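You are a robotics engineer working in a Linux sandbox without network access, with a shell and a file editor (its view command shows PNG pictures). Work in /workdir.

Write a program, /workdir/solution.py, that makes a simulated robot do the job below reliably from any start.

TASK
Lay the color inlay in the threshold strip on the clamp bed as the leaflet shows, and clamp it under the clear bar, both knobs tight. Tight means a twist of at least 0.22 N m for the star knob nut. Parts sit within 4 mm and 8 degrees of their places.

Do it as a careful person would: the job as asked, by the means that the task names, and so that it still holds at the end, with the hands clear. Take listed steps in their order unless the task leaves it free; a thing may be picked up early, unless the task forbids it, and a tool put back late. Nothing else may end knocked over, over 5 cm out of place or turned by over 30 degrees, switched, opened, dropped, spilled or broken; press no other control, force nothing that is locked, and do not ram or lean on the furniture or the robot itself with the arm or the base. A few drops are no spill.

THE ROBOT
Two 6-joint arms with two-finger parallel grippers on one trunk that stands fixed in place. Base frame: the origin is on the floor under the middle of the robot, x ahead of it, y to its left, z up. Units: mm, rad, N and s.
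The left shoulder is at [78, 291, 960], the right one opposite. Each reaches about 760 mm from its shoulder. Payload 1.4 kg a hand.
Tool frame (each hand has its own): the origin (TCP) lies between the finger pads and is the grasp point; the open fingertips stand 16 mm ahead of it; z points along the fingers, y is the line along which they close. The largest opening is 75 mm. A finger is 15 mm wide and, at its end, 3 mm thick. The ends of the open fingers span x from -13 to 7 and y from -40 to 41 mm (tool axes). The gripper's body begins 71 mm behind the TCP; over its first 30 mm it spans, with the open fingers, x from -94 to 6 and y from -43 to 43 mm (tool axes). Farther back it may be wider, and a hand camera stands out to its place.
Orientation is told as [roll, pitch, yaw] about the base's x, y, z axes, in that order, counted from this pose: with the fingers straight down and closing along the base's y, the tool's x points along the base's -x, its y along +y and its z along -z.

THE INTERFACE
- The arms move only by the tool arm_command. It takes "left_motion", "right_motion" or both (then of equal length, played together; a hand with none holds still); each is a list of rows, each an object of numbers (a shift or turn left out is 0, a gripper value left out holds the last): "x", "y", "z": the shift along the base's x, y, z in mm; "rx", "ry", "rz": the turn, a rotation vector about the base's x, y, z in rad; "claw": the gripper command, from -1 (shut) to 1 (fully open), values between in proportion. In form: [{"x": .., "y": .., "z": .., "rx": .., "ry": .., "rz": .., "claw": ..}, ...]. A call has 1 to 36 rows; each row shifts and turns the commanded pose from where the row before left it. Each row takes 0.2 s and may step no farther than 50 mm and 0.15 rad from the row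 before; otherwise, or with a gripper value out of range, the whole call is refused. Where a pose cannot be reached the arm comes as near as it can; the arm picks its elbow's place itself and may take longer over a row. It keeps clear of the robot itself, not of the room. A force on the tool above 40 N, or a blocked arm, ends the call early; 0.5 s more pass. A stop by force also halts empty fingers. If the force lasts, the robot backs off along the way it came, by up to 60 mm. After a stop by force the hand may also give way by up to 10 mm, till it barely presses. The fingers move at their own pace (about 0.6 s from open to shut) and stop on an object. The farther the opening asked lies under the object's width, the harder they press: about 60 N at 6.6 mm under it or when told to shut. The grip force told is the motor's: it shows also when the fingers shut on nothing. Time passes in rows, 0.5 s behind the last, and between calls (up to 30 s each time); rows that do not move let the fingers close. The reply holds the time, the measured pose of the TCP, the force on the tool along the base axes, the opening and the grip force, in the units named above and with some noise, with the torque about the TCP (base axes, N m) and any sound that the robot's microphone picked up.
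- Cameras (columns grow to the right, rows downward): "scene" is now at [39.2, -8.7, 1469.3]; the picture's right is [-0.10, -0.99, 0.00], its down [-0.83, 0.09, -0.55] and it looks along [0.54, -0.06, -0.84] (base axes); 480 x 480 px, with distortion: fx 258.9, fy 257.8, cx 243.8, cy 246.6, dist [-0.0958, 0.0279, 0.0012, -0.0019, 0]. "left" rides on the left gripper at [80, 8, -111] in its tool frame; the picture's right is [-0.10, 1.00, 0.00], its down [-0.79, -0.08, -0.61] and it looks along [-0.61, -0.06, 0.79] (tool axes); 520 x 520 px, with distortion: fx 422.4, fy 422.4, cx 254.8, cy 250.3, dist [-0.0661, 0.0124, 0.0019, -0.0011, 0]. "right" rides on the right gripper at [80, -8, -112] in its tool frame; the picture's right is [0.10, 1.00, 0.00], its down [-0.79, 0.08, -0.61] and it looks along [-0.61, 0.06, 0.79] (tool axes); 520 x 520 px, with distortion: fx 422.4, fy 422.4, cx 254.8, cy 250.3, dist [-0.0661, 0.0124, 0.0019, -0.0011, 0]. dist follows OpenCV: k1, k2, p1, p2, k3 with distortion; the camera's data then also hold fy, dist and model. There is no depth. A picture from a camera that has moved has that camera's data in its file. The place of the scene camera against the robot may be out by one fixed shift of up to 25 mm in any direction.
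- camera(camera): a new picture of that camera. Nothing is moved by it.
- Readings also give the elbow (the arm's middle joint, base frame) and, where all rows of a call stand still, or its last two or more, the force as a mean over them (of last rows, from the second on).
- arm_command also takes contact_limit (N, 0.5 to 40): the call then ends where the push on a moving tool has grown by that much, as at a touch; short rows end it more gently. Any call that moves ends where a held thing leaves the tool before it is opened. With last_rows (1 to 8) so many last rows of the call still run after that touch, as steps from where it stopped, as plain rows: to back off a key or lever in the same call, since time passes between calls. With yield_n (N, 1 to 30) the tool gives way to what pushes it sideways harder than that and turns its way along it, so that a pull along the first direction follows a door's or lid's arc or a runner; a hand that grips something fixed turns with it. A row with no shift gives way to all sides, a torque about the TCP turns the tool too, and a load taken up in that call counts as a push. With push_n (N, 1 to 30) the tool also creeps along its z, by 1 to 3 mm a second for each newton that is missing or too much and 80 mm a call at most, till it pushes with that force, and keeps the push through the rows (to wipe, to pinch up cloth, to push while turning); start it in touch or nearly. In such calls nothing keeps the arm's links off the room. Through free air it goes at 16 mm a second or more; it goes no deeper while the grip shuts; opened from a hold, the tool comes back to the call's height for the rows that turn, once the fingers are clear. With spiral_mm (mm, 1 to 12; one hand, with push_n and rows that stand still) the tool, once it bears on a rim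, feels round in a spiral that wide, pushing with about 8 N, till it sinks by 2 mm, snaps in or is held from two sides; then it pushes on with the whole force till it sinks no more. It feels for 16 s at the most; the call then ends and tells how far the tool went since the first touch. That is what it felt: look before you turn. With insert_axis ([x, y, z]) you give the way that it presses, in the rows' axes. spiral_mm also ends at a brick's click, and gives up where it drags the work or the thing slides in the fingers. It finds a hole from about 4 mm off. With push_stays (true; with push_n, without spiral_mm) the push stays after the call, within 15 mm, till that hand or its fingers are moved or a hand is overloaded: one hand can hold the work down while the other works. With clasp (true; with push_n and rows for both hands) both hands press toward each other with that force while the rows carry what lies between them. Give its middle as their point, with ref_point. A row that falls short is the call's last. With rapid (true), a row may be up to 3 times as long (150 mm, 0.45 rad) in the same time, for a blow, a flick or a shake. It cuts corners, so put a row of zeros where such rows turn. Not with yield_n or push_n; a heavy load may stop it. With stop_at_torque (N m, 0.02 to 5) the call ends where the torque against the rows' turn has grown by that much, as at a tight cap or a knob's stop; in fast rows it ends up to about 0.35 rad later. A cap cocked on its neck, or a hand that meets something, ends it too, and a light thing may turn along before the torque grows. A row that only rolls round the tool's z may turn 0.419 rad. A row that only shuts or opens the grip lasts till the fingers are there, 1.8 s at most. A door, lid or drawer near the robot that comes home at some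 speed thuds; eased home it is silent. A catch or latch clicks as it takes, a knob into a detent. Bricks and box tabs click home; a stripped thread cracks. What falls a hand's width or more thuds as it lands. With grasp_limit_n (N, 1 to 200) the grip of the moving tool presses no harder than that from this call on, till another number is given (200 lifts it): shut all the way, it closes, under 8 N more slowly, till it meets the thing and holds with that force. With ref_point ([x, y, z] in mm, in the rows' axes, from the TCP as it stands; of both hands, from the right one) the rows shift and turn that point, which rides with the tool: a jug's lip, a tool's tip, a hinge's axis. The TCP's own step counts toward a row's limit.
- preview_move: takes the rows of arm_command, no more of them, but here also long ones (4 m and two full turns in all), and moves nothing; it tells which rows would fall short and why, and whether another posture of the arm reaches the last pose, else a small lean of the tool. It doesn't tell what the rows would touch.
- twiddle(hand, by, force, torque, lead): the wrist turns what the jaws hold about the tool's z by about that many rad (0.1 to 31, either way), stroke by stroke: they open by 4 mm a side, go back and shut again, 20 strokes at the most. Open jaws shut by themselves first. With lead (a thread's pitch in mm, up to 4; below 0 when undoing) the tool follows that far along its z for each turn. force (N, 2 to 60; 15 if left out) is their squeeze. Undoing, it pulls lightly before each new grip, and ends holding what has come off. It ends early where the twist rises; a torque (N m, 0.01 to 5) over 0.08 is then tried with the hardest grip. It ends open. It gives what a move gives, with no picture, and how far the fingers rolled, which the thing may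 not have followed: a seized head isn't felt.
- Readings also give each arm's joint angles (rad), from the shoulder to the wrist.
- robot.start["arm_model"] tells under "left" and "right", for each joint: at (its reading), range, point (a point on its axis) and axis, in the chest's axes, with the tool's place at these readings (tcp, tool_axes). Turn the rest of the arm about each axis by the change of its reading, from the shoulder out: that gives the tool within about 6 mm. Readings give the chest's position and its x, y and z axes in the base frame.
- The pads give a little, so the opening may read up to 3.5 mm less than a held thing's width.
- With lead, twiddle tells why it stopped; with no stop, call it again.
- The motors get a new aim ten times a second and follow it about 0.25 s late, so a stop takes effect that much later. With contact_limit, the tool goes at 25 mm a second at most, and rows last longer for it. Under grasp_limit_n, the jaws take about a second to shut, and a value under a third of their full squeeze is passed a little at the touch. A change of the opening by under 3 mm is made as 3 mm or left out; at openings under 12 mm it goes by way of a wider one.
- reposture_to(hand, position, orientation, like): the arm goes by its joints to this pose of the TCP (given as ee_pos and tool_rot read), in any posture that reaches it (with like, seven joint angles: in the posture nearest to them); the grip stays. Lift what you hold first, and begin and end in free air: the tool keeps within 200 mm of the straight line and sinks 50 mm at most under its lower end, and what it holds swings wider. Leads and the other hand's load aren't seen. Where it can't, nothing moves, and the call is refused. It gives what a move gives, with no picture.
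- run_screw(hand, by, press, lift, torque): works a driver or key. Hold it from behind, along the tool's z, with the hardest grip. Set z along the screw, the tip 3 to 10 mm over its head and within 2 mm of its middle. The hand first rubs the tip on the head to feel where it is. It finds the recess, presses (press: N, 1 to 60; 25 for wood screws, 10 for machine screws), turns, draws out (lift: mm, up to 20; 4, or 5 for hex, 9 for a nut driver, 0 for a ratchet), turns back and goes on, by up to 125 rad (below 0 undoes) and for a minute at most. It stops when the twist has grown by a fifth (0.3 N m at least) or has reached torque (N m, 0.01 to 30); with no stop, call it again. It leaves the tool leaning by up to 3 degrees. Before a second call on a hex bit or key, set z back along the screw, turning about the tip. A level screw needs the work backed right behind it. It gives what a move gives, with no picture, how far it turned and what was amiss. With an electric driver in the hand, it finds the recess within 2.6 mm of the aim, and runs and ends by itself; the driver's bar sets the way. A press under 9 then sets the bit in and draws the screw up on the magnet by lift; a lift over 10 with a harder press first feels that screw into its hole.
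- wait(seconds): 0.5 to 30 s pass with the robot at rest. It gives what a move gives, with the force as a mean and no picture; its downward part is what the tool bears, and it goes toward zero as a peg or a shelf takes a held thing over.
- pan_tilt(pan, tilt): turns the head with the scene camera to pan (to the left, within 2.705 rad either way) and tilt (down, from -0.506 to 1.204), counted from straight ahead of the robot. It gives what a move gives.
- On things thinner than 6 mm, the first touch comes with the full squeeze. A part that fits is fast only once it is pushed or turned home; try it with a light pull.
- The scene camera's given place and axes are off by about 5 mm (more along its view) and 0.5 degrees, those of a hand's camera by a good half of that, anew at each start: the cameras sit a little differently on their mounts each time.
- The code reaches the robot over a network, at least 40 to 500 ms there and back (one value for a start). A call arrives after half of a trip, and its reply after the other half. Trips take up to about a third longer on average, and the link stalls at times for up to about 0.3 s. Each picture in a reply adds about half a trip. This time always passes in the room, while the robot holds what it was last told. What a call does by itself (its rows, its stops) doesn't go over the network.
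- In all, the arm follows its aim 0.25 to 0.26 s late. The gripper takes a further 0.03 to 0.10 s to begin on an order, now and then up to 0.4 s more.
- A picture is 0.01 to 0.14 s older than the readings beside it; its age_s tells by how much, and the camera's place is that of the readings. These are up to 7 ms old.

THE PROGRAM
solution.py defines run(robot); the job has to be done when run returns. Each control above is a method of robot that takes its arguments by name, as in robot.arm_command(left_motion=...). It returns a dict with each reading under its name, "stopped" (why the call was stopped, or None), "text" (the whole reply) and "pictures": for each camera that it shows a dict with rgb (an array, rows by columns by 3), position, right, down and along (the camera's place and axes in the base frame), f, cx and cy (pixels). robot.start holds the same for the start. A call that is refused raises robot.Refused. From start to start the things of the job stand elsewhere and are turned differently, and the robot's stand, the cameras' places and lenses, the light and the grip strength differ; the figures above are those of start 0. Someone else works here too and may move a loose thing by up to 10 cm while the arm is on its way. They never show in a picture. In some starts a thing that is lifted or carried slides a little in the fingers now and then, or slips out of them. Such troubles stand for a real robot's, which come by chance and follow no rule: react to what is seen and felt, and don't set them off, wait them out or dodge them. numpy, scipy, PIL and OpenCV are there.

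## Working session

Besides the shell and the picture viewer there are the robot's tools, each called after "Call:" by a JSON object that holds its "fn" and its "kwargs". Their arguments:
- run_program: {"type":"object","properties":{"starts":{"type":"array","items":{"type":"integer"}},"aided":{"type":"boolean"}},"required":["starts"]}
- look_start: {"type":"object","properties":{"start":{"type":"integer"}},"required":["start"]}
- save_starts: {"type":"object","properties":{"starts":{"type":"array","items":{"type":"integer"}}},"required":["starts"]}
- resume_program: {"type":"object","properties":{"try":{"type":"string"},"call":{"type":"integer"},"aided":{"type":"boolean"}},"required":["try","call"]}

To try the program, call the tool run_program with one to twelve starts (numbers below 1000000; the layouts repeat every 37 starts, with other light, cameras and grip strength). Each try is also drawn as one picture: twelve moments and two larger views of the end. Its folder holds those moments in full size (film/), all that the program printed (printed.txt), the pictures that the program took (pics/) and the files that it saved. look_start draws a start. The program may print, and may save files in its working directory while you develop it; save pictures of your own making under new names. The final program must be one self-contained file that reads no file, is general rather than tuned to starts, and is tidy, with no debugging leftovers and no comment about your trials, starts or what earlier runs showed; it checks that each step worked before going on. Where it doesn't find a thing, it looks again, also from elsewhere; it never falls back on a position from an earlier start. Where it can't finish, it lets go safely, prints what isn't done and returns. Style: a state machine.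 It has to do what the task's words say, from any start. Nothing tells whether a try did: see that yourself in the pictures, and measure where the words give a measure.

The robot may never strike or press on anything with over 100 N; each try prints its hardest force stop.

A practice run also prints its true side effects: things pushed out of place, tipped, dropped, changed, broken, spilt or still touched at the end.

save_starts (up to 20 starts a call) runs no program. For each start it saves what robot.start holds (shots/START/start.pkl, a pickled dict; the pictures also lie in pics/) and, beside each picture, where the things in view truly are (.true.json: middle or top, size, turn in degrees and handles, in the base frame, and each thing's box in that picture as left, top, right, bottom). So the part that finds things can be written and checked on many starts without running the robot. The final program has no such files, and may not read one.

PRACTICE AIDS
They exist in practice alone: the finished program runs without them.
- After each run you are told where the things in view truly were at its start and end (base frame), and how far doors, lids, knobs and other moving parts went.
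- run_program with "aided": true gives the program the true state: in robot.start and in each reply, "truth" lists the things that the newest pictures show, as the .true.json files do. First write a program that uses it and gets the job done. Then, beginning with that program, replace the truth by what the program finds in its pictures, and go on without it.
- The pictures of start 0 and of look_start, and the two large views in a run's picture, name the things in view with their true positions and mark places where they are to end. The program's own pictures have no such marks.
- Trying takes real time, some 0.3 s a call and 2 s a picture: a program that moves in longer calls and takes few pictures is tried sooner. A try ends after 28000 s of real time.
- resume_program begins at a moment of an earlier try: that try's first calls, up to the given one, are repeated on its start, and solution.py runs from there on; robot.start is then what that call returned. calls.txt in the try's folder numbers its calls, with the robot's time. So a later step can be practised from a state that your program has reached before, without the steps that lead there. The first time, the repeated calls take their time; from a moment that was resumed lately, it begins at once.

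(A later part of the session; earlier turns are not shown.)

```bash
cd /workdir && cat src/82_clasp.py src/85_screw.py
```

```text
# ----------------------------------------------------------------- the bar behind the bed

def leftward(bar):
    """The bar's pose with its x to the left, so that its y points toward the robot."""
    return bar.T if bar.T[1, 0] > 0 else bar.T @ HALF_TURN


def find_again(bench, bar, arms):
    """Makes sure with the hands' cameras that the bar is where it was, and measures it anew."""
    T = refit_slab([bench.look(arm) for arm in arms], BAR, bar.T, bench.covers([bar]), 14, 0.45)
    bar.forget()
    if T is None:
        raise Setback("the bar is not where it was")
    bar.T = T


class Tow:
    """One stroke of shut fingers that brings the bar to where it is easier to take.

    Hooked over its far edge, they draw it near and in line with the bed. Once it is, they push it
    by its end toward the middle between the arms. At its near end they merely swivel it, which is
    done only if it is needed to get any grip at all. Where earlier strokes have jammed is avoided.
    """

    HOOK = 12.0

    def __init__(self, bench, bar, needed, jams):
        self.bench, self.bar, self.cost, self.start, self.jams = bench, bar, np.inf, leftward(bar), jams
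        self.hooks = (-120, -90) * bool(needed) + (-45, 0, 40, 80, 120)
        yaws, rolls = degrees(-180, 165, 15), degrees(0, 70, 5)
        R = attitude(yaws[:, None], 0.0, rolls)
        for (first, last, force, extra), arm in itertools.product(self.strokes(), bench.arms):
            ends = [pose(point - FINGER_LENGTH * R[..., 2], R) for point in (first, last)]
            costs = [posture_cost(arm, poses) + 3 * rolls for poses in ends]
            for cost, poses, obstacles in zip(costs, ends, (bench.obstacles(), bench.obstacles([bar]))):
                if (can := np.isfinite(cost)).any():
                    cost[can] += room_cost(hand_room(arm, shifted(poses[can], 3 * UP), 0, obstacles))
            total = costs[0].min(axis=1) + costs[1].min(axis=1) + extra
            total += 8 * sum(np.linalg.norm(jam - first) < 45 for jam in jams)
            if total.min() < self.cost:
                yaw, self.cost, self.arm, self.force = total.argmin(), total.min(), arm, force
                self.first, self.last = (poses[yaw, cost[yaw].argmin()] for poses, cost in zip(ends, costs))
        log("tow", self.cost, *([self.arm.name, describe(self.first), self.first[:3, 3], describe(self.last), self.last[:3, 3]] if np.isfinite(self.cost) else []))  #dbg

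    def strokes(self):
        """Where the fingertips might start and end, with which force, and how much less that would be worth.

        Strokes that tip the bar over the board's edge are kept short, lest its raised end ride up on the bed.
        """
        T, (length, width, height) = self.start, BAR_SIZE
        left, right = apply(T, np.outer((1, -1), (length / 2, 0, 0)))[:, 0]
        on_table = T[2, 3] < TABLE + 2
        line = BOARD_HIGH[0] + width / 2 if on_table else np.clip(min(left, right), 80, 112)
        if max(left, right) > line + 25:
            for along in self.hooks:
                first = apply(T, (along * np.sign(left - right), -width / 2 - self.HOOK, height - 1))
                last = np.array([line + width / 2 + self.HOOK, first[1], TABLE * on_table + height - 1])
                if first[0] > BOARD_HIGH[0] + width / 2 and not on_table:
                    last[0] = max(last[0], first[0] - max(min(left, right) - 80, 20))
                if first[0] > last[0] + 12:
                    yield first, last, -2.5 * UP, 5 * (along <= 0) + abs(along - 70) / 60
            return
        aside = np.mean([apply(arm.model.base, shoulder(arm.side))[1] for arm in self.bench.arms]) - T[1, 3]
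        slides = np.sign(aside) * np.arange(10, min(abs(aside), 150), 10)
        room = clearance(T @ pose(np.outer(slides, (1, 0, 0))), BAR.surface, self.bench.bodies([self.bar])) if len(slides) else []
        for slide in slides[np.cumprod(np.greater(room, 5)) > 0][3:][::-3]:
            first = apply(T, (-np.sign(slide) * (length / 2 + 14), 0, 6))
            yield first, first + (slide + 7 * np.sign(slide)) * T[:3, 0], -0.3 * UP, -abs(slide) / 20

    def draw(self):
        bench, arm, bar = self.bench, self.arm, self.bar
        bench.use(arm)
        bench.travel(arm, raised(self.first, 60), FULL_OPENING)
        find_again(bench, bar, [arm])
        first = shifted(self.first, bar.T[:3, 3] - self.start[:3, 3])
        arm.set_opening(0, 30)
        arm.settle(shifted(first, 12 * UP), 1.5)
        arm.press(first, self.force)
        bar.forget()
        stroke = offset(self.last, first)
        way, length = unit(stroke[:3] * (1, 1, 0)), np.linalg.norm(stroke[:2])
        most_lag = 7 + 15 * abs(way[1])
        for T in nudged(first, np.outer(np.linspace(0, 1, 2 + int(1.3 * length / most_lag))[1:], stroke)):
            if arm.press(T, self.force, 4)[:3] @ way < -most_lag:
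                self.jams.append(apply(arm.tool, FINGER_LENGTH * UP))
                break
        log("  towed", show(offset(arm.tool, self.last)), self.jams)  #dbg
        arm.relax()
        arm.move(shifted(arm.tool, 50 * UP - 6 * way), 8)


class Clasp:
    """Brings the bar to the board's front, pressed end to end between the shut fingers of both hands.

    It serves where the bar lies too far off for one hand to close across it. The hands lean out to
    get there and may come more upright on the way back, so that the bar lands on an edge and settles.
    """

    FORCE, GAP, HIGH = 7.0, 9.0, STUD_TOP + 32

    def __init__(self, bench, planner):
        self.bench, self.bar = bench, planner.thing
        self.roll = math.atan2(*leftward(self.bar)[2, 1:3])
        self.cost, options = np.inf, [self.holds_at_rest(arm) for arm in bench.arms]
        places = planner.stage_places()[:, 6] + abs(np.array(STAGE)[:, 1] - self.bar.middle[1] / 2) / 90
        for place, roll in itertools.product(cheapest(places, 7), np.minimum(self.roll + degrees(0, 36, 12), 0.85)):
            landing = pose(STAGE[place] + (6 + 15 * abs(math.sin(roll))) * UP, rot_y(roll) @ rot_z(math.pi / 2)) @ pose(-BAR.middle)
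            costs = [cost + self.cost_along(arm, self.way(landing)[3:], holds, -1) for arm, (holds, cost) in zip(bench.arms, options)]
            cost = max(cost.min() for cost in costs) + 2 * abs(roll) + places[place] - places.min()
            if cost < self.cost:
                self.cost, self.landing = cost, landing
                self.holds = [holds[cost.argmin()] for (holds, _), cost in zip(options, costs)]
        log("clasp", self.cost, *([self.landing[:3, 3], np.degrees(tilt(self.landing)), [describe(h) for h in self.holds]] if np.isfinite(self.cost) else []))  #dbg

    def way(self, landing):
        """The bar's poses: at rest, just lifted, high up, over the bed, high in front, landed."""
        start = leftward(self.bar)
        level = pose(start[:3, 3], rot_z(heading(start)) @ rot_x(self.roll))
        high, front = (shifted(T, (self.HIGH - T[2, 3]) * UP) for T in (level, landing))
        return np.array([start, shifted(start, 25 * UP), high, nudged(high, offset(front, high) / 2), front, landing])

    def cost_along(self, arm, way, holds, low):
        """For each hold: the worst posture on the way, and how cramped it is at the way's low pose."""
        poses = way[:, None] @ holds
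        cost = posture_cost(arm, poses).max(axis=0)
        if (can := np.isfinite(cost)).any():
            for gap in (0, self.GAP):
                cost[can] += room_cost(hand_room(arm, poses[low, can] @ pose((-gap, 0, 0)), 0, self.bench.obstacles([self.bar]))) / 4
        return cost

    def holds_at_rest(self, arm):
        """Poses, in the bar's frame, at which a hand lays its fingers' edges flat against its end; and their costs."""
        R = attitude(0.0, 0.0, degrees(-65, 65, 2.5))
        at = (BAR_SIZE[0] / 2 + FINGER_EDGE, 0, 2) - fingertips(R, BAR_SIZE[2] - 2) * (0, 1, 1)
        holds = pose(R=rot_z(math.pi * (arm.side > 0))) @ pose(at, R)
        return holds, self.cost_along(arm, self.way(np.eye(4))[:3], holds, 0)

    def beside(self, T, hold, height):
        return raised(T @ hold @ pose((-self.GAP, 0, 0)), height)

    def lead(self, start, end, forces=(FORCE, FORCE), gaps=(0, 0)):
        """Leads both hands with the bar from one pose to another, while their force and their gap to its ends change.

        Returns the bar's middle, and whether the hands are as far apart as the bar is long.
        """
        shares = np.r_[0, eased(max(10, int(distance(end, start)[0] / 9)))]
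        poses = nudged(start, np.outer(shares, offset(end, start)))
        force, gap = between(*np.transpose([forces, gaps]), shares).T
        parts = {}
        for arm, hold in zip(self.bench.arms, self.holds):
            inward = arm.side * poses[:, :3, 0]
            parts[arm] = arm.way_along(shifted(poses @ hold, -gap[:, None] * inward), force[:, None] * inward)
        play(parts, 2)
        left, right = (apply(arm.tool @ inverse(hold), BAR.middle) for arm, hold in zip(self.bench.arms, self.holds))
        log("  clasp", *[show(offset(arm.tool, end @ hold)) for arm, hold in zip(self.bench.arms, self.holds)])  #dbg
        return (left + right) / 2, (left - right) @ end[:3, 0] > -3 * self.FORCE

    def carry(self):
        bench, bar = self.bench, self.bar
        for arm, hold in zip(bench.arms, self.holds):
            bench.travel(arm, self.beside(leftward(bar), hold, 60), FULL_OPENING)
        find_again(bench, bar, bench.arms)
        for arm, hold in zip(bench.arms, self.holds):
            arm.set_opening(0, 30)
            arm.settle(self.beside(leftward(bar), hold, 22), 2.0)
            arm.press(self.beside(leftward(bar), hold, 0))
        find_again(bench, bar, bench.arms)
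        way = self.way(self.landing)
        bar.forget()
        self.lead(way[0], way[0], (0, self.FORCE), (self.GAP, 0))
        for start, end in zip(way, way[1:]):
            bar.last_place, held = self.lead(start, end)
            [peek(bench, arm) for arm in bench.arms[:1]]  #dbg
            if not held:
                break
        self.lead(end, end, (self.FORCE, 0), (0, self.GAP))
        for arm, hold in zip(bench.arms, self.holds):
            arm.move(self.beside(end, hold, 50), 8, FULL_OPENING)
        if not held:
            raise Setback("the bar slipped from between the hands")


class Screw:
    """A knob on its stud, turned stroke by stroke by the hand that reaches round it best.

    FIRM is the twist asked for plus the arm's own friction and a margin. The grip is light enough to
    slip over the star before a twist could turn the whole board.
    """

    OPENING, GRIP = 52.0, 24
    RISING, SNUG, FIRM = 0.2, 0.22, 0.45
    FEEL, SPIN, WRIST_GIVE = math.radians(30), math.radians(140), 1000 / STIFFNESS[-1]
    NEARLY_DOWN, ALL_BUT_DOWN, LOWEST = STUD_TOP - 4.8, STUD_TOP - 6.0, STUD_TOP - 11.0

    def __init__(self, bench, knob):
        self.bench, self.knob = bench, knob
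        yaws, ways = degrees(0, 350, 10), []
        for arm in bench.arms:
            poses = np.swapaxes([self.hand(yaws, lean) for lean in range(len(LEANS))], 0, 1)
            cost = np.maximum(posture_cost(arm, poses), posture_cost(arm, shifted(poses, HOVER * UP)))
            cost += room_cost(clearance(poses, hand_points(arm, self.OPENING), bench.obstacles([knob])), 3)
            for steps, slowness in ((14, 0.0), (8, 1.5)):
                worst, swing = worst_within(cost, steps) + slowness, steps * yaws[1] / 2
                yaw, lean = np.unravel_index(worst.argmin(), worst.shape)
                ways.append((worst.min(), arm, lean, yaws[yaw] - swing, swing))
        cost, self.arm, self.lean, self.middle, self.swing = min(ways, key=lambda way: way[0])
        log("screw", self.arm.name, cost, np.degrees(LEANS[self.lean]), np.degrees(self.middle), np.degrees(self.swing))  #dbg
        if not np.isfinite(cost):
            raise Setback("no hand reaches round the knob")
        self.yaw = self.middle

    @property
    def level(self):
        return self.knob.T[2, 3]

    def hand(self, yaw, lean=None):
        lean = self.lean if lean is None else lean
        return pose(self.knob.T[:3, 3] + HUB_HEIGHT * UP, rot_z(yaw)) @ pose(-FINGER_ENDS[lean], attitude(0, LEANS[lean]))

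    def flat(self, sense):
        """The yaw at which the pads lie on the star's flats with most room to turn, clockwise for a sense of 1."""
        first = self.middle + sense * self.swing
        return first - sense * (sense * (first - heading(self.knob.T)) % KNOB.period)

    def swing_to(self, yaw, force=(0, 0, 0), pace=0.125, **options):
        self.arm.follow(self.hand(np.linspace(self.yaw, yaw, 2 + int(abs(yaw - self.yaw) / pace))), force, 2, **options)
        self.yaw = yaw

    def grip(self):
        self.arm.set_opening(0, self.GRIP)
        if not 31 < self.arm.opening < 41:
            self.knob.forget()
            raise Setback("the knob is not on its stud")

    def twist(self, angle, **options):
        """Turns the knob clockwise by up to the angle, with a new grip if need be. Returns how far, and if it was stopped."""
        arm, sense, stopped = self.arm, np.sign(angle), False
        if sense * (self.yaw - self.middle) < 0.04 - self.swing:
            arm.relax(self.OPENING)
            self.swing_to(self.flat(sense))
            arm.lag.learn(arm.aim - arm.q)
            if distance(arm.tool, self.hand(self.yaw))[0] > 2.5:
                arm.move(self.hand(self.yaw))
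            self.grip()
        angle = sense * min(abs(angle), sense * (self.yaw - self.middle) + self.swing)
        try:
            self.swing_to(self.yaw - angle, -0.5 * UP, **options)
        except Stopped:
            angle, stopped = -offset(arm.tool, self.hand(self.yaw))[5], True
            self.yaw -= angle
        self.knob.T = screwed(self.knob.T, angle)
        log("  twist", self.level, np.degrees(self.yaw), show(offset(arm.tool, self.hand(self.yaw))), arm.moment[2], arm.opening)  #dbg
        return angle, stopped

    def turn_down(self, level, torque, back=0.0):
        """Turns the knob till it is down to the level or has borne the torque twice running, and then back by an angle.

        It is spun while it is high up, then turned slowly, and once it resists it is only nudged on.
        Returns whether it has borne the torque.
        """
        bench, arm, self.yaw = self.bench, self.arm, self.flat(1)
        bench.use(arm)
        bench.travel(arm, shifted(self.hand(self.yaw), HOVER * UP), self.OPENING)
        bench.look(arm)
        arm.settle(shifted(self.hand(self.yaw), 14 * UP), 1.5)
        arm.move(self.hand(self.yaw))
        self.grip()
        borne, resists = 0, True
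        for _ in range(300):
            if resists:
                _, stopped = self.twist(self.WRIST_GIVE * np.clip(torque + 0.12 - arm.moment[2], 0.1, 0.45))
            elif self.level > self.ALL_BUT_DOWN:
                _, stopped = self.twist(self.SPIN)
            else:
                _, stopped = self.twist(self.FEEL, pace=0.018, stop_at_torque=self.RISING)
            borne, resists = (borne + 1) * (arm.moment[2] > torque), stopped or arm.moment[2] > self.RISING
            if borne == 2 or self.level < level:
                break
        while back > 0.01:
            turned, stopped = self.twist(-back)
            back = 0 if stopped else back + turned
        arm.relax(self.OPENING)
        arm.move(shifted(self.hand(self.yaw), 2 * HOVER * UP))
        return borne == 2
```

```bash
cd /workdir && cat src/90_job.py; grep -h twist runs/039_start*/dbg.txt | grep -v "^     move" | tail -40
```

```text
# ----------------------------------------------------------------- the state machine

State = enum.Enum("State", "SURVEY CHOOSE SPREAD INSPECT FIND FETCH TAKE SHIFT LAY CHECK TIGHTEN RECOVER RETIRE DONE")
Step = collections.namedtuple("Step", "kind place")
STEPS = [Step(STRIP, 0), *(Step(piece, place) for piece in PIECES for place in (0, 1)),
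         Step(BAR, 0), Step(KNOB, 0), Step(KNOB, 1)]
MOST_SETBACKS, MOST_GRIPS, MOST_TOWS, EASY = 8, 14, 10, 6.0


class Job:
    """Goes through the leaflet's steps; each state does its part and names the state to follow."""

    def __init__(self, robot):
        self.robot = robot
        self.bench = Bench(robot)
        self.worker = Worker(self.bench)
        self.done, self.surveyed, self.crowded, self.inspected, self.tight = {}, False, True, False, False
        self.step = self.thing = self.planner = self.arm = self.trouble = None
        self.setbacks, self.grips, self.tows, self.jams = collections.Counter(), collections.Counter(), 0, []

    def run(self, state=State.SURVEY):
        while state is not State.DONE:
            snapshot(self, state)  #dbg
            log("STATE", state.name, self.step and (self.step.kind.name, self.step.place), CALLS())  #dbg
            try:
                state = getattr(self, state.name.lower())()
            except (Setback, self.robot.Refused, ValueError, IndexError, TypeError, RuntimeError) as trouble:
                self.trouble = trouble
                isinstance(trouble, Setback) or log("CRASH", __import__("traceback").format_exc())  #dbg
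                log("SETBACK", trouble)  #dbg
                state = State.DONE if state is State.RETIRE else State.RECOVER
        left = [f"laying a {step.kind.name}" for step in STEPS if step not in self.done]
        left += ["tightening the knobs"] * (not self.tight)
        print(f"Not done: {', '.join(left)} ({self.trouble})." if left else "The inlay is laid and clamped.")

    def survey(self):
        self.bench.survey()
        self.surveyed = True
        return State.CHOOSE

    def choose(self):
        """Takes up the first step that is not done, with the loose thing nearest to its place."""
        self.done = {step: thing for step, thing in self.done.items() if thing.laid}
        step = next((step for step in STEPS if step not in self.done), None)
        if step is None:
            self.step = None
            return State.TIGHTEN
        if step.kind is BAR and not self.inspected:
            return State.SPREAD if self.crowded else State.INSPECT
        goal = self.worker.place_of(*step)

        def remoteness(thing):
            place = thing.last_place if thing.T is None else thing.middle
            return 400 if place is None else abs(place[1] - 3 * goal[1, 3])

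        if step != self.step:
            self.step = step
            self.thing = min((thing for thing in self.bench.all_of(step.kind) if not thing.laid), key=remoteness)
            self.planner = Planner(self.bench, self.thing, goal)
        return State.FIND

    def spread(self):
        """The last piece but one was pushed outward to make room for the last; it is moved back toward its place."""
        self.crowded = False
        self.worker.slide_inward(self.done[Step(PIECES[-1], 0)], 2.0)
        return State.INSPECT

    def inspect(self):
        """Looks the whole inlay over before it is covered; a piece that has left its seat is to be laid again."""
        for place in (0, 1):
            pieces = [self.done[Step(kind, place)] for kind in PIECES]
            point = np.mean([piece.middle for piece in pieces], axis=0)
            view = self.bench.look_at(self.bench.nearest_arm(point), point, 230, 0.0, 0.4)
            if view is None:
                raise Setback("the inlay cannot be looked over")
            self.worker.fit_inlay(view)
            for piece in [piece for piece in pieces if not self.worker.shows_seated(piece, view)]:
                if not self.worker.piece_is_seated(piece, view):
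                    piece.forget()
        self.inspected = all(thing.laid for thing in self.done.values())
        self.step = None
        return State.CHOOSE

    def find(self):
        self.bench.search([self.thing], self.thing.last_place)
        if self.thing.T is None:
            raise Setback(f"a {self.thing.kind.name} cannot be found")
        return State.FETCH if self.thing.kind is BAR else State.TAKE

    def fetch(self):
        """One hand takes the bar where it lies, or both bring it to the front; from far behind the bed it is towed first."""
        plan, behind = self.planner.pick(), self.thing.middle[0] > 50
        if plan and not behind:
            return State.TAKE
        grip_cost, clasp = plan.cost if plan else np.inf, Clasp(self.bench, self.planner)
        if behind and min(grip_cost, clasp.cost) > EASY + 3 * len(self.jams) and self.tows < MOST_TOWS:
            tow = Tow(self.bench, self.thing, min(grip_cost, clasp.cost) > 16, self.jams)
            if tow.cost < np.inf:
                self.tows += 1
                tow.draw()
                return State.FIND
        if grip_cost <= clasp.cost + 0.5:
            return State.TAKE
        clasp.carry()
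        return State.FIND

    def take(self):
        self.grips[self.step] += 1
        self.arm = self.worker.take(self.planner)
        cost = self.planner.laying(self.arm, self.arm.in_hand[None])[0][0]
        log("  laying cost", cost)  #dbg
        return State.LAY if cost < (6 if self.grips[self.step] < 3 else np.inf) else State.SHIFT

    def shift(self):
        """The grip will not do for laying the thing: it is put down where a better one can be had."""
        if self.grips[self.step] > MOST_GRIPS:
            raise Setback(f"no grip will do for laying the {self.thing.kind.name}")
        self.worker.put_aside(self.arm, self.planner)
        return State.FIND

    def lay(self):
        goal = self.planner.laying(self.arm, self.arm.in_hand[None])[1][0]
        if self.step.kind is STRIP:
            self.worker.lay_slab(self.arm, goal, 8)
        elif self.step.kind is BAR:
            self.worker.lay_slab(self.arm, goal, STUD_TOP - goal[2, 3])
        elif self.step.kind is KNOB:
            self.worker.start_knob(self.arm, goal)
        else:
            self.worker.lay_piece(self.arm, goal)
        return State.CHECK

    def check(self):
        if self.step.kind is STRIP:
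            in_place = self.worker.fit_inlay(self.bench.look(self.arm)).share > 0.7
        elif self.step.kind is BAR:
            in_place = self.worker.bar_is_seated(self.thing)
        elif self.step.kind is KNOB:
            in_place = self.worker.knob_is_on(self.bench.look(self.arm), self.thing)
        else:
            self.thing.seat, self.thing.laid = self.step.kind.seats[self.step.place], True
            self.thing.T, view = self.worker.place_of(*self.step), self.bench.look(self.arm)
            self.worker.fit_inlay(view)
            in_place = self.worker.piece_is_seated(self.thing, view)
        if not in_place:
            if self.step.kind is not BAR:
                self.thing.forget()
            raise Setback(f"the {self.thing.kind.name} does not lie in its place")
        self.thing.laid, self.done[self.step] = True, self.thing
        return State.CHOOSE

    def tighten(self):
        """Takes the knobs in turn. The first to bear levers the bar up against the other, so it is eased again."""
        left, right = (Screw(self.bench, self.done[Step(KNOB, place)]) for place in (0, 1))
        if left.level > Screw.NEARLY_DOWN:
            left.turn_down(Screw.NEARLY_DOWN, Screw.SNUG)
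        for screw, torque, back in ((right, Screw.SNUG, STROKE), (left, Screw.FIRM, 0), (right, Screw.FIRM, 0),
                                    (left, Screw.FIRM, 0)):
            if not screw.turn_down(Screw.LOWEST, torque, back):
                screw.knob.laid = False
                raise Setback("a knob turns without getting tight")
        self.tight = True
        return State.RETIRE

    def recover(self):
        """Empties the hands and has another go at the step, unless it has failed too often."""
        self.setbacks[self.step] += 1
        if self.setbacks[self.step] > MOST_SETBACKS + 2:
            return State.RETIRE
        for arm in sorted(self.bench.arms, key=lambda arm: bool(arm.held)) if self.surveyed else ():
            self.worker.back_off(arm)
            if arm.held:
                self.worker.put_aside(arm, self.planner)
                self.inspected &= self.step.kind is not BAR
        if self.setbacks[self.step] > MOST_SETBACKS:
            return State.RETIRE
        return State.CHOOSE if self.surveyed else State.SURVEY

    def retire(self):
        for arm in self.bench.arms:
            if arm.held:
                self.worker.set_down(arm)
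        for arm in self.bench.arms:
            self.bench.park(arm)
        return State.DONE


def run(robot):
    Job(robot).run()
  twist 54.73 -60.0 [ 0.7 -1.6  0.7 -0.1 -0.2  0.3] 0.02 34.3
  twist 54.52 -60.0 [-0.4 -0.3 -1.8  0.6  0.1 -0. ] 0.03 34.3
  twist 54.31 -60.0 [0.3 0.  1.1 0.3 0.1 0.1] 0.06 34.3
  twist 54.1 -60.0 [-0.3 -1.5 -2.1  0.   0.3  0.7] 0.06 34.3
  twist 54.0 -30.0 [-2.   0.5 -0.7  0.6  0.3  0.2] 0.07 34.3
  twist 53.89 -60.0 [-0.7  1.6 -0.1  0.5  0.1  0.6] 0.05 34.3
  twist 53.79 -30.0 [ 0.3 -1.   0.3 -0.2 -0.6  0.4] 0.09 34.3
  twist 53.69 -60.0 [ 0.6 -0.4  0.6  0.  -0.1  0.3] 0.08 34.3
  twist 53.58 -30.0 [-0.5 -0.8 -1.2  0.4  0.1  1.2] 0.15 34.3
  twist 53.48 -60.0 [ 0.1  0.1 -0.8  0.2  0.8  4.1] 0.65 34.6
  twist 53.48 -0.57 [ 0.7 -0.4 -0.2 -0.2 -0.2  0.6] 0.12 35.6
  twist 53.37 -30.57 [ 1.4 -1.4 -0.2 -0.3 -0.3  3.7] 0.56 38.0
  twist 53.37 -31.15 [ 1.4 -1.  -0.2 -0.3 -0.3  4.3] 0.6 38.0
  twist 53.4 6.53 [ 0.2 -0.5 -0.2 -0.3  0.2  2.1] 0.27 34.3
  twist 53.39 4.81 [ 0.3 -0.3 -0.1 -0.5  0.1  2.6] 0.38 34.3
  twist 53.39 3.73 [ 0.2 -0.4 -0.1 -0.5  0.1  3.3] 0.4 34.3
  twist 53.38 2.75 [ 0.4 -0.7  0.1 -0.6  0.1  3.5] 0.48 34.3
  twist 53.38 2.18 [ 0.4 -0.6 -0.  -0.8  0.   3.5] 0.49 34.3
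  twist 53.36 -33.72 [-4.4  2.9 -6.3  1.   1.4  2.5] 0.38 37.6
  twist 53.36 -34.81 [-4.2  2.5 -6.2  1.   1.5  3. ] 0.39 37.6
  twist 53.35 -35.84 [-4.6  2.4 -6.4  1.1  1.3  2.9] 0.46 37.3
  twist 53.35 -36.47 [-4.5  2.  -6.2  1.   1.4  2.9] 0.44 37.3
  twist 53.35 -37.22 [-4.1  3.4 -5.8  1.1  1.6  2.7] 0.5 37.3
  twist 53.35 -37.79 [-4.4  2.6 -6.   1.   1.5  2.3] 0.3 37.3
  twist 53.34 -39.34 [-4.3  1.7 -6.4  1.   1.4  2.1] 0.35 37.0
  twist 53.34 -40.6 [-4.6  2.  -6.2  1.1  1.5  2.2] 0.24 37.0
  twist 53.33 -42.49 [-4.4  3.2 -6.1  1.2  1.5  2. ] 0.32 36.3
  twist 53.32 -43.92 [-4.5  3.1 -6.   1.3  1.6  2.4] 0.33 36.3
  twist 53.32 -45.3 [-4.6  3.3 -6.2  1.4  1.4  2.6] 0.4 36.0
  twist 53.32 -46.27 [-5.1  4.  -6.3  1.6  1.5  1.9] 0.18 35.6
  twist 53.3 -51.2 [-4.3  6.6 -6.   1.7  1.6 -0. ] -0.07 34.3
  twist 53.29 -53.78 [-4.4  4.8 -6.2  1.8  2.4  2. ] 0.14 34.3
  twist 53.3 -51.92 [-4.1  5.7 -5.6  2.   2.5  0. ] -0.01 34.3
  twist 53.29 -54.5 [-4.4  4.8 -6.4  2.   2.4  2.2] 0.23 34.3
  twist 53.28 -56.45 [-4.3  4.6 -6.2  2.1  2.2  3.5] 0.34 34.3
  twist 53.28 -57.77 [-4.3  4.4 -6.1  2.   2.1  4. ] 0.48 34.3
  twist 53.27 1.66 [-5.1  0.3 -1.1  0.4  0.9  0.1] 0.23 35.0
  twist 53.27 -0.29 [-5.2  0.3 -1.7  0.2  0.8  1.7] 0.36 35.0
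  twist 53.26 -1.49 [-5.3  0.1 -1.7  0.1  0.9  2.7] 0.47 35.0
  twist 53.26 -2.06 [-5.1 -0.1 -1.7  0.1  1.   3. ] 0.58 35.0
```

```bash
cd /workdir && for s in 0 4 9 12 14 1 5 17 18; do echo "== $s"; awk '/STATE TIGHTEN/{f=1} f' runs/039_start$s/dbg.txt | grep -v "^     move" | awk '/look/{print prev; print $0} {prev=$0} END{print prev}' | cut -c1-150; done 2>&1 | head -120
```

```text
== 0
screw right 1.92 -30.0 10.0 70.0
look 138 left (0.99, 125) at [ -3.1 159.2 114.2] moved [0.  0.4 0.1 0.  0.  0. ]
  twist 55.46 -60.0 [-0.2 -0.4 -1.9 -0.  -0.   0.6] 0.07 34.3
look 139 right (0.94, 300) at [  -1.5 -164.3  109.9] moved [ 0.4 -0.3  0.2  0.  -0.  -0. ]
  twist 53.26 -31.15 [-0.4  0.1 -2.1 -0.6  0.1 -0.1] -0.06 35.0
look 140 left (1.0, 98) at [ -7.5 156.1 105.8] moved [ 0.1 -0.3  0.1  0.   0.  -0. ]
  twist 53.47 -32.12 [ 0.1 -0.8  0.7 -0.3  0.6  3.2] 0.61 35.0
look 141 right (0.93, 134) at [  -5.  -159.8   97.2] moved [ 1.2 -0.5  0.  -0.1 -0.   0. ]
  twist 53.15 -4.3 [ 2.8 -0.3 -3.1 -0.9  0.6  4. ] 0.63 37.7
look 142 left (0.98, 144) at [ -6.9 159.4 104.8] moved [-0.2  0.2  0.1  0.   0.   0. ]
STATE RETIRE None call 1116 t=2557 cpu=136 rss=1192
== 4
screw right 0.0 0.0 -20.0 70.0
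look 117 left (0.94, 134) at [ -1.1 156.3 108. ] moved [ 0.3  0.8  0.1  0.  -0.  -0. ]
  twist 55.32 -130.0 [ 0.4 -0.6  0.9 -0.1 -0.8  0.2] 0.02 34.3
look 118 right (0.98, 158) at [  -2.7 -155.4  109.3] moved [-0.2  0.2  0.3 -0.  -0.1 -0. ]
  twist 53.39 -41.17 [-0.3 -0.4 -0.9  0.2  0.1 -0.8] -0.07 34.6
look 119 left (0.99, 142) at [ -3.1 155.  101.9] moved [ 0.   0.3 -0.   0.  -0.  -0.1]
  twist 53.48 -60.43 [ 0.4 -1.  -1.4 -0.9 -0.   4. ] 0.58 34.8
look 120 right (0.92, 132) at [   1.7 -159.2  102.5] moved [ 0.3 -1.   0.4 -0.  -0.1 -0.1]
  twist 53.35 8.87 [ 0.5 -1.  -1.2 -0.3 -0.6  4.7] 0.55 34.3
look 121 left (0.99, 124) at [ -0.3 152.4 105.5] moved [-0.  -0.1 -0.  -0.  -0.1 -0. ]
STATE RETIRE None call 896 t=2046 cpu=121 rss=1187
== 9
screw right 2.3 -24.0 10.0 40.0
look 144 left (0.99, 102) at [ -5.1 157.7 111.8] moved [-0.5  0.9  0.1  0.1 -0.  -0. ]
  twist 55.35 -60.0 [ 0.4 -0.8  3.5 -0.2 -0.3  0.6] 0.0 34.0
look 145 right (0.95, 114) at [  -6.3 -157.4  108.9] moved [ 0.6 -0.2  0.2 -0.  -0.1 -0. ]
  twist 53.4 9.11 [-0.1  1.4 -0.9 -0.   0.1 -0.4] 0.0 34.3
look 146 left (1.0, 100) at [ -7.5 157.8 106.6] moved [-0.5  0.2 -0.1 -0.   0.   0. ]
  twist 53.37 -31.15 [ 1.4 -1.  -0.2 -0.3 -0.3  4.3] 0.6 38.0
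look 147 right (0.89, 104) at [  -5.7 -156.3  105.5] moved [ 0.6 -0.3  0.4 -0.   0.1 -0. ]
  twist 53.38 2.18 [ 0.4 -0.6 -0.  -0.8  0.   3.5] 0.49 34.3
look 148 left (0.97, 153) at [ -7.7 165.6 107. ] moved [-0.4  1.1 -0.1  0.   0.   0.1]
STATE RETIRE None call 1231 t=2716 cpu=130 rss=1193
== 12
screw right 1.64 -30.0 10.0 70.0
look 142 left (0.94, 107) at [ -5.2 157.8 110.4] moved [ 0.8 -0.1 -0.2 -0.1  0.   0. ]
  twist 55.46 -60.0 [-0.2 -1.5 -1.1  0.4  0.2  0.3] 0.02 34.3
look 143 right (0.97, 263) at [  -0.4 -159.4  113.2] moved [ 0.6 -0.7  0.2 -0.1  0.  -0.1]
  twist 53.31 -32.52 [-1.3 -0.1  1.3 -0.1  0.4 -0.3] -0.07 34.7
look 144 left (1.0, 84) at [ -6.  154.5 104.7] moved [ 0.4 -0.5 -0.2 -0.1 -0.  -0. ]
  twist 53.47 -30.89 [-0.4 -0.2 -1.8 -0.2  0.7  2.6] 0.57 35.0
look 145 right (0.88, 115) at [  -2.4 -154.4  106.5] moved [ 1.2 -0.7 -0.3 -0.1  0.  -0.1]
  twist 53.2 -5.67 [ 2.4 -1.2 -1.6 -0.8  0.4  4.8] 0.79 37.7
look 146 left (0.92, 130) at [ -4.6 161.9 104.4] moved [ 0.3  0.1 -0.2 -0.  -0.   0.1]
STATE RETIRE None call 1156 t=2562 cpu=121 rss=1190
== 14
screw right 0.0 0.0 -20.0 70.0
look 110 left (0.99, 140) at [ -3.2 153.9 112.5] moved [-0.1  0.4 -0.1  0.   0.   0. ]
  twist 55.27 -130.0 [ 0.9  0.7  2.6 -0.3 -0.2  0.6] 0.03 34.2
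look 111 right (0.97, 166) at [  -0.4 -159.   110.7] moved [ 0.1 -0.2  0.  -0.  -0.  -0. ]
  twist 53.27 45.37 [-0.2  0.9  0.6 -1.3  1.1  0.2] -0.05 34.2
look 112 left (0.99, 150) at [ -5.  154.3 109.2] moved [-0.1  0.2  0.2 -0.   0.  -0. ]
  twist 53.49 -42.15 [ 1.2 -0.1  0.7 -0.3 -0.4  2.6] 0.48 35.1
look 113 right (0.99, 199) at [  -0.5 -157.   104.6] moved [-0.3 -0.5  0.1 -0.   0.   0. ]
  twist 53.25 39.81 [-0.1 -0.5 -2.6 -0.1  0.4  4.1] 0.54 34.4
look 114 left (0.98, 178) at [ -3.7 155.1 104.9] moved [-0.7 -0.4  0.   0.  -0.   0. ]
STATE RETIRE None call 848 t=1891 cpu=86 rss=1168
== 1
screw right 0.14 -12.0 20.0 70.0
look 114 left (1.0, 95) at [ -1.5 152.6 112.4] moved [-0.5  0.3 -0.3 -0.1  0.1  0. ]
  twist 55.25 -90.0 [ 1.1  1.8 -0.3 -0.4  0.1  0.7] 0.04 34.3
look 115 right (0.99, 222) at [  -0.5 -157.4  111.6] moved [ 0.2 -0.2  0.4  0.  -0.   0. ]
  twist 53.25 83.95 [-1.1 -0.2 -1.6  0.8 -0.5 -0.5] -0.02 34.3
look 116 left (1.0, 81) at [ -0.6 150.7 109. ] moved [-0.5 -0.7 -0.4 -0.1  0.  -0. ]
  twist 53.52 12.18 [ 0.3  0.1  0.6 -0.1  0.4  3.5] 0.47 35.5
look 117 right (0.86, 185) at [   1.3 -160.2  103.5] moved [ 0.9 -0.8 -0.  -0.   0.   0.2]
  twist 53.22 76.79 [ 0.3 -0.6 -3.3 -0.3 -0.1  3.9] 0.54 34.3
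look 118 left (1.0, 74) at [ -2.6 154.7 106.3] moved [-0.3 -0.9  0.1 -0.1 -0.  -0. ]
STATE RETIRE None call 938 t=2034 cpu=91 rss=1187
== 5
screw right 2.31 -24.0 30.0 40.0
look 122 left (0.98, 109) at [ -1.3 154.  110.2] moved [-0.3 -0.2  0.1  0.  -0.  -0.1]
  twist 55.33 -110.0 [-0.5  1.6  0.1 -0.3  0.1  0.5] 0.01 34.4
look 123 right (0.99, 145) at [  -2.6 -157.2  114.3] moved [-0.  -0.1  0.1  0.1 -0.  -0. ]
  twist 53.4 23.91 [-1.2  0.7 -1.8 -0.2  0.  -0.5] -0.05 34.4
look 124 left (0.99, 94) at [ -0.8 153.1 105.4] moved [-0.4  0.   0.  -0.  -0.  -0. ]
  twist 53.48 -44.88 [-1.9  0.9 -1.8  0.3  0.2  3.6] 0.62 34.4
look 125 right (0.98, 131) at [  -3.7 -157.3  102.9] moved [ 0.5  0.3 -0.3  0.   0.   0. ]
  twist 53.37 15.43 [-0.1 -0.3 -2.8 -0.6  0.2  3.5] 0.47 34.4
look 126 left (0.99, 93) at [ -1.7 153.6 106.2] moved [-0.5 -0.3  0.1 -0.  -0.   0. ]
STATE RETIRE None call 1021 t=2449 cpu=91 rss=1183
== 17
screw right 0.84 -18.0 20.0 70.0
look 143 left (1.0, 94) at [ -2.4 154.9 111.1] moved [-0.3  0.2  0.  -0.   0.   0. ]
  twist 55.25 -90.0 [ 0.2  1.3 -1.4 -0.2 -0.   0.6] 0.06 34.5
look 144 right (1.0, 158) at [  -2.  -157.5  111.7] moved [-0.1 -0.5  0.2 -0.1 -0.  -0. ]
  twist 53.41 86.89 [-1.8 -0.4 -2.5 -2.1  0.6 -0.8] 0.0 34.2
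look 145 left (1.0, 84) at [ -4.7 149.9 104.2] moved [-0.5 -0.3 -0.2 -0.1  0.1 -0. ]
  twist 53.06 0.67 [-1.2 -1.5 -1.8  1.3  0.4  3.6] 0.53 34.5
look 146 right (0.87, 265) at [   0.2 -159.4  104.7] moved [ 0.6 -0.6 -0.2 -0.1  0.   0.1]
  twist 53.39 80.25 [-0.1  0.2 -3.2 -0.  -0.2  2.8] 0.47 34.5
look 147 left (1.0, 92) at [ -3.6 152.8 106.5] moved [-0.5 -1.  -0.1 -0.   0.1 -0.1]
STATE RETIRE None call 1012 t=2424 cpu=180 rss=1191
== 18
screw right 0.04 -12.0 0.0 70.0
look 116 left (0.97, 106) at [ -0.8 155.2 111.7] moved [ 0.2  0.1 -0.2  0.  -0.  -0. ]
  twist 55.28 -110.0 [ 0.3  1.2 -0.3  0.5 -0.4  0.7] 0.07 34.3
look 117 right (1.0, 215) at [   1.  -157.6  109.2] moved [-0.2 -0.2 -0.3 -0.1 -0.  -0. ]
  twist 53.27 -43.77 [-0.6  0.6  1.8  0.1 -0.  -0.7] -0.06 34.9
look 118 left (0.97, 123) at [ -1.5 156.1 106.8] moved [-0.   0.1  0.  -0.   0.   0. ]
  twist 53.46 -33.93 [ 0.1  0.6 -1.9 -0.1  0.1  3.8] 0.46 35.4
look 119 right (0.86, 138) at [  -0.1 -159.3  109. ] moved [ 0.2 -1.6  0.3 -0.1  0.  -0.1]
  twist 53.16 -16.92 [ 4.2 -2.  -1.5 -0.9 -0.5  5.5] 0.84 37.4
look 120 left (0.99, 106) at [ -0.1 154.9 105.7] moved [-0.5 -0.2  0.2 -0.  -0.  -0. ]
STATE RETIRE None call 984 t=2113 cpu=98 rss=1188
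```

```bash
cd /workdir && awk '/STATE TIGHTEN/{f=1} f' runs/039_start9/dbg.txt | tail -62 | head -42 | cut -c1-170; ls runs/039_start9; cat runs/039_start9/printed.txt | tail -5
```

```text
     move [-3.1  0.4 -3.6  0.3  0.5 -0. ] sag [  6.4  13.4 -30.9  13.8   5.5   4.6] [1.2 8.8 6.3 1.5 2.9 3.6]
  twist 55.34 -2.58 [-2.4 -0.2 -4.6  0.3  0.5  0.5] 0.04 34.3
  twist 55.14 -60.0 [-0.8  2.2 -4.5  1.   0.4  0.1] 0.05 34.3
  twist 54.94 -60.0 [ 1.  -1.9 -0.3  0.1 -0.2  0.1] 0.06 34.3
  twist 54.73 -60.0 [ 0.7 -1.6  0.7 -0.1 -0.2  0.3] 0.02 34.3
  twist 54.52 -60.0 [-0.4 -0.3 -1.8  0.6  0.1 -0. ] 0.03 34.3
  twist 54.31 -60.0 [0.3 0.  1.1 0.3 0.1 0.1] 0.06 34.3
  twist 54.1 -60.0 [-0.3 -1.5 -2.1  0.   0.3  0.7] 0.06 34.3
     move [-1.8  0.3 -0.2 -0.1  0.4  0.4] sag [  7.   16.1 -35.7  23.6   6.5   6.7] [1.2 8.6 6.2 2.2 2.9 3.5]
  twist 54.0 -30.0 [-2.   0.5 -0.7  0.6  0.3  0.2] 0.07 34.3
  twist 53.89 -60.0 [-0.7  1.6 -0.1  0.5  0.1  0.6] 0.05 34.3
     move [ 0.5 -0.4  1.1  0.1 -0.2 -0. ] sag [  6.   18.6 -37.9  22.8   2.7   6.9] [1.2 8.6 6.2 2.3 3.3 3.5]
  twist 53.79 -30.0 [ 0.3 -1.   0.3 -0.2 -0.6  0.4] 0.09 34.3
  twist 53.69 -60.0 [ 0.6 -0.4  0.6  0.  -0.1  0.3] 0.08 34.3
     move [-0.9 -0.   0.2 -0.1  0.2 -0.1] sag [  8.5  23.5 -37.4  19.7   9.9   9.5] [1.2 8.6 6.2 2.9 3.5 3.5]
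  twist 53.58 -30.0 [-0.5 -0.8 -1.2  0.4  0.1  1.2] 0.15 34.3
  twist 53.48 -60.0 [ 0.1  0.1 -0.8  0.2  0.8  4.1] 0.65 34.6
  twist 53.48 -0.57 [ 0.7 -0.4 -0.2 -0.2 -0.2  0.6] 0.12 35.6
  twist 53.37 -30.57 [ 1.4 -1.4 -0.2 -0.3 -0.3  3.7] 0.56 38.0
  twist 53.37 -31.15 [ 1.4 -1.  -0.2 -0.3 -0.3  4.3] 0.6 38.0
     move [-0.5 -0.2  3.3 -0.1 -0.   0.1] sag [  8.7  30.9 -38.7  16.4   9.8  11.6] [1.1 8.3 6.2 2.9 3.4 3.8]
look 147 right (0.89, 104) at [  -5.7 -156.3  105.5] moved [ 0.6 -0.3  0.4 -0.   0.1 -0. ]
     move [ 1.3 -0.   1.6 -0.2 -0.2  0.1] sag [-1.4  1.3 -0.1  1.3 -2.2 -0.8] [1.6 6.2 2.3 3.3 2.5 2.3]
     move [-0.9 -0.6 -2.6 -0.1  0.2  0. ] sag [-0.5  0.7 -2.3  2.8 -2.1 -0.6] [1.3 6.4 1.9 3.2 2.5 2.4]
     move [-0.4 -0.4 -1.  -0.   0.1  0.1] sag [-0.2  0.3 -3.   3.  -1.8 -0.1] [1.3 6.5 2.1 3.3 2.5 2.4]
     move [ 0.9 -0.2  1.4 -0.  -0.1 -0. ] sag [-0.2  0.1 -0.5  1.5 -2.4 -0.3] [1.3 6.4 2.6 3.6 2.4 2.4]
  twist 53.4 6.53 [ 0.2 -0.5 -0.2 -0.3  0.2  2.1] 0.27 34.3
  twist 53.39 4.81 [ 0.3 -0.3 -0.1 -0.5  0.1  2.6] 0.38 34.3
  twist 53.39 3.73 [ 0.2 -0.4 -0.1 -0.5  0.1  3.3] 0.4 34.3
  twist 53.38 2.75 [ 0.4 -0.7  0.1 -0.6  0.1  3.5] 0.48 34.3
  twist 53.38 2.18 [ 0.4 -0.6 -0.  -0.8  0.   3.5] 0.49 34.3
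     move [-0.8 -0.5 -3.9 -0.3  0.3  0.2] sag [-0.4 -2.7 -4.3  4.3 -3.6  2.5] [1.3 6.6 2.9 3.8 2.3 2.4]
look 148 left (0.97, 153) at [ -7.7 165.6 107. ] moved [-0.4  1.1 -0.1  0.   0.   0.1]
     move [-0.3 -1.3  0.2 -0.2 -0.1 -0.2] sag [ 11.5  22.7 -31.   14.   10.5  14.8] [ 0.9  9.9 10.5  1.5  3.4  2.7]
     move [-5.5  1.2 -3.9  0.3  1.1  0.2] sag [ 11.1  23.1 -37.3  10.3   9.9  12.6] [1.1 9.9 8.5 1.7 3.3 2.7]
  twist 53.36 -33.72 [-4.4  2.9 -6.3  1.   1.4  2.5] 0.38 37.6
  twist 53.36 -34.81 [-4.2  2.5 -6.2  1.   1.5  3. ] 0.39 37.6
  twist 53.35 -35.84 [-4.6  2.4 -6.4  1.1  1.3  2.9] 0.46 37.3
  twist 53.35 -36.47 [-4.5  2.  -6.2  1.   1.4  2.9] 0.44 37.3
  twist 53.35 -37.22 [-4.1  3.4 -5.8  1.1  1.6  2.7] 0.5 37.3
  twist 53.35 -37.79 [-4.4  2.6 -6.   1.   1.5  2.3] 0.3 37.3
  twist 53.34 -39.34 [-4.3  1.7 -6.4  1.   1.4  2.1] 0.35 37.0
calls.txt
dbg.txt
film
film.png
pics
printed.txt
snaps.pkl
solution.py
trace.pkl
views.pkl
The inlay is laid and clamped.
```

```bash
cd /workdir && grep -v "^     move" runs/039_start18/dbg.txt | awk '/STATE SPREAD/{f=1} f' | head -120 | cut -c1-180
```

```text
STATE SPREAD ('blue piece', 1) call 449 t=934 cpu=62 rss=1188
plan blue piece left 0.05 y-90 l0 r0 [-0.5 14.  51.9] 41.6
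look 87 left (0.95, 153) at [-2.9 12.9 95.5] moved [-0.2  0.1  0.1  0.   0.  -0. ]
plan blue piece left 0.07 y-90 l0 r0 [-0.5 14.  51.9] 41.6
     press [ 1.4 -0.8  2.3 -0.1 -0.2  0.1]
     press [-0.1  0.2 -0.5 -0.  -0.1  0.2]
  at grip [ 0.1 -0.1 -0.8 -0.1 -0.4  0.4]
  closed 29.4 [ 1.1 -0.6  0.8 -0.1 -0.2  0.4]
     press [-0.3  1.5  0.4 -0.   0.2  0.1]
     press [ 0.3 -0.   0.2 -0.   0.1  0.2]
STATE INSPECT ('blue piece', 1) call 466 t=960 cpu=62 rss=1188
look 88 left (0.97, 265) at [ -9.   55.2 131.9] moved [-0.  -0.5 -0.7  0.   0.1 -0.1]
  inlay 0.93 551 [-0.2  0.4  0.2  0.  -0.1 -0.1]
  lies 1.0 37 ratio 0.94 slide 0.43
  lies 1.0 34 ratio 1.11 slide -0.01
  lies 1.0 34 ratio 1.07 slide -0.32
  lies 0.97 37 ratio 0.89 slide -0.55
  lies 0.93 39 ratio 0.95 slide -0.03
look 89 left (0.97, 267) at [-23.6 -61.2 136.7] moved [-0.  -0.5  0.1 -0.  -0.  -0. ]
  inlay 0.93 573 [-0.3  0.8  0.2  0.  -0.1 -0.1]
  lies 1.0 40 ratio 0.8 slide 0.49
  lies 1.0 41 ratio 0.88 slide 0.21
  lies 0.9 38 ratio 1.03 slide -0.31
  lies 0.88 37 ratio 0.76 slide -0.48
  lies 0.93 39 ratio 0.77 slide 1.28
STATE CHOOSE None call 470 t=968 cpu=65 rss=1188
STATE FIND ('bar', 0) call 470 t=968 cpu=65 rss=1188
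STATE FETCH ('bar', 0) call 470 t=968 cpu=65 rss=1188
clasp inf
STATE TAKE ('bar', 0) call 470 t=968 cpu=69 rss=1188
plan bar left 4.89 y100 l36 r-3 [156.6  35.2  21.2] 50.37
look 90 left (0.98, 53) at [151.5  30.5  66.2] moved [-0.3 -0.4 -0.3 -0.1 -0.  -0.1]
  way 2 0.98 119 0.26 [167.3  -1.6  -4. ] 7.24
plan bar left 4.72 y106 l30 r-3 [150.5  57.9  21.7] 47.77
     press [ 0.8  0.4  1.8  0.1 -0.2  0.1]
     press [ 0.7  0.6  1.6  0.1 -0.1  0. ]
     press [ 2.3  0.1  2.7 -0.  -0.3  0. ]
  at grip [ 2.3  0.1  1.7 -0.  -0.3  0. ]
  closed 33.3 [ 2.4  0.   1.6 -0.  -0.3  0.2]
look 91 left (1.0, 36) at [148.6  60.9  50.1] moved [-0.1  0.4 -0.8  0.  -0.  -0. ]
  held 0.71 39 moved [-2.3 -0.5  2.5 -8.9 -0.  -4.2] opening 33.3
  laying cost 0.33
STATE LAY ('bar', 0) call 483 t=1001 cpu=74 rss=1188
look 92 left (1.0, 72) at [  2.7  59.7 108.1] moved [-0.1 -0.3  0.3 -0.1 -0.1 -0.1]
look 93 right (0.96, 181) at [ -23.4 -151.7  166.4] moved [ 0.4 -0.3  0.   0.  -0.  -0. ]
  held 0.37 64 moved [-3.5 -0.8  3.6 -0.4 -5.7  1. ] opening 28.3
SETBACK the bar does not sit in the hand as it should
STATE RECOVER ('bar', 0) call 487 t=1012 cpu=76 rss=1188
     press [-2.8  1.4 -4.1  0.6  1.   0.2]
stage 0.38 y90 l32 r-10 [-125.1  151.4   28.3] 0.0
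look 94 left (0.79, 122) at [-116.   151.5   65.6] moved [ 0.6 -0.6  2.8 -0.3 -0.   0. ]
     press [ 7.8 -7.3 16.  -5.8 -1.9  0.7]
look 95 left (0.79, 120) at [-126.1  144.7   82.7] moved [-0.4 -0.8 -0.7 -0.4  0.4 -0. ]
  way 0 0.77 99 0.04 [-103.7   81.8   -0. ] 0.0
STATE CHOOSE ('bar', 0) call 501 t=1042 cpu=77 rss=1188
STATE INSPECT ('bar', 0) call 501 t=1042 cpu=77 rss=1188
look 96 left (0.96, 277) at [ -6.5  60.6 139.1] moved [ 0.4 -0.3 -0.1 -0.1 -0.1  0. ]
  inlay 0.77 454 [-0.3  0.6  0.1  0.  -0.1 -0.1]
  lies 0.97 36 ratio 1.2 slide 0.57
  lies 1.0 34 ratio 0.98 slide 0.05
  lies 1.0 34 ratio 0.83 slide -0.23
  lies 0.87 33 ratio 0.95 slide -0.48
  lies 0.86 36 ratio 0.38 slide -1.57
look 97 left (0.96, 270) at [-22.5 -62.7 138.3] moved [-0.2 -0.  -0.1  0.   0.  -0. ]
  inlay 0.73 436 [-0.4  0.7  0.3 -0.  -0.1 -0.1]
  lies 1.0 39 ratio 0.46 slide 6.3
  lies 1.0 41 ratio 0.62 slide 6.01
  lies 0.88 37 ratio 1.04 slide 5.49
  lies 0.9 36 ratio 0.68 slide 5.05
  lies 0.88 36 ratio 0.91 slide 4.88
STATE CHOOSE None call 505 t=1051 cpu=80 rss=1188
STATE FIND ('bar', 0) call 505 t=1051 cpu=80 rss=1188
STATE FETCH ('bar', 0) call 505 t=1051 cpu=80 rss=1188
STATE TAKE ('bar', 0) call 505 t=1051 cpu=82 rss=1188
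plan bar left 0.02 y-84 l0 r0 [-103.9   83.    22.8] 46.0
look 98 left (0.99, 81) at [-106.    81.9   67.9] moved [-0.1  0.6  0.3  0.   0.   0.1]
  way 0 1.0 138 0.14 [-103.8   81.8    0.2] 0.03
plan bar left 0.03 y-84 l0 r0 [-103.9   83.    23. ] 46.0
     press [-0.4 -0.  -0.   0.2  0.4  0.1]
  at grip [0.5 0.5 0.3 0.3 0.2 0. ]
  closed 33.5 [0.6 0.6 0.4 0.3 0.2 0. ]
look 99 left (0.99, 79) at [-101.8   82.3   55.6] moved [-0.1 -0.3  0.   0.   0.  -0. ]
  held 1.0 68 moved [ 0.   0.3 -0.6  0.  -0.  -0.1] opening 33.5
  laying cost 0.0
STATE LAY ('bar', 0) call 515 t=1075 cpu=86 rss=1188
look 100 left (1.0, 106) at [ 0.7  3.9 98.7] moved [ 0.2 -0.1  0.2 -0.1 -0.  -0. ]
look 101 right (0.92, 136) at [  18.3 -196.7  157.6] moved [ 0.6  0.3  0.5  0.2 -0.2 -0.1]
  held 0.98 139 moved [-0.8  0.1  2.  -0.  -0.5  0.2] opening 33.5
look 102 left (0.97, 96) at [ 1.   3.1 91.7] moved [-0.1 -0.2 -0.1 -0.1  0.  -0.1]
look 103 right (0.9, 134) at [  18.2 -196.6  157.5] moved [ 0.2  0.1  0.   0.1 -0.1 -0. ]
  held 0.94 133 moved [ 0.3 -0.1 -1.5  0.   0.3 -0.1] opening 33.5
  over [ 0.8  1.2 27.5  0.5 -0.4  0. ]
     press [-1.3  0.3 -2.8  0.   0.5 -0. ]
  ends [ 150.3    1.4    9.5 -149.7    1.5    9.3]
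look 104 left (0.96, 72) at [-0.3  2.5 64.4] moved [-0.3 -0.3 -0.2 -0.   0.  -0.1]
look 105 right (0.89, 146) at [  18.  -196.1  157.5] moved [-0.1  0.5 -0.1  0.  -0.1 -0. ]
  held 0.95 144 moved [-1.3  0.  -0.3  0.   0.2  0. ] opening 33.5
  ends [ 149.     0.4    0.6 -151.     0.7    0.3]
STATE CHECK ('bar', 0) call 535 t=1108 cpu=89 rss=1188
look 106 right (0.99, 136) at [ -15.4 -135.1  126.9] moved [ 0.4 -0.6  0.3  0.1  0.1 -0.1]
look 107 left (0.97, 252) at [-22.1 174.1 130.8] moved [ 0.3  0.6 -0.3  0.1 -0.1  0.1]
  bar 0.6 145 [-0.5 -1.6 -0.9 -1.2 -1.6 -2. ]
STATE CHOOSE ('bar', 0) call 541 t=1125 cpu=90 rss=1188
STATE FIND ('knob', 0) call 541 t=1125 cpu=90 rss=1188
STATE TAKE ('knob', 0) call 541 t=1125 cpu=90 rss=1188
plan knob left 0.02 y-2 l0 r0 [  8.2 286.   30.1] 46.58
look 108 left (0.97, 66) at [ 11.2 282.1  76.3] moved [ 0.9 -0.7 -0.5 -0.1 -0.1 -0. ]
  found knob 16.1 [  9.9 286.7  11.5] 58.89 0.0
plan knob left 0.05 y-1 l0 r0 [  8.6 286.8  30.1] 46.58
     press [ 0.2 -0.6  1.4 -0.2 -0.1  0.1]
     press [ 0.1 -0.  -0.   0.   0.1 -0. ]
  at grip [ 1.9  0.1  1.5  0.  -0.2  0. ]
  closed 34.3 [1.5 0.1 2.3 0.  0.1 0.2]
look 109 left (0.98, 52) at [ 11.3 287.7  60.4] moved [ 0.7  0.2 -0.6 -0.  -0.1  0. ]
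  held 0.73 19 moved [-0.7 -0.4  0.2 -0.   0.9 -0.3] opening 34.3
  laying cost 0.0
STATE LAY ('knob', 0) call 552 t=1144 cpu=91 rss=1188
look 110 left (0.96, 106) at [ -2.6 152.7 102.4] moved [-0.1  0.2 -0.2  0.   0.   0. ]
  held 0.85 22 moved [0.  0.  0.  0.1 0.1 0. ] opening 34.3
     press [-0.3  0.1 -0.4  0.2  0.1 -0. ]
```

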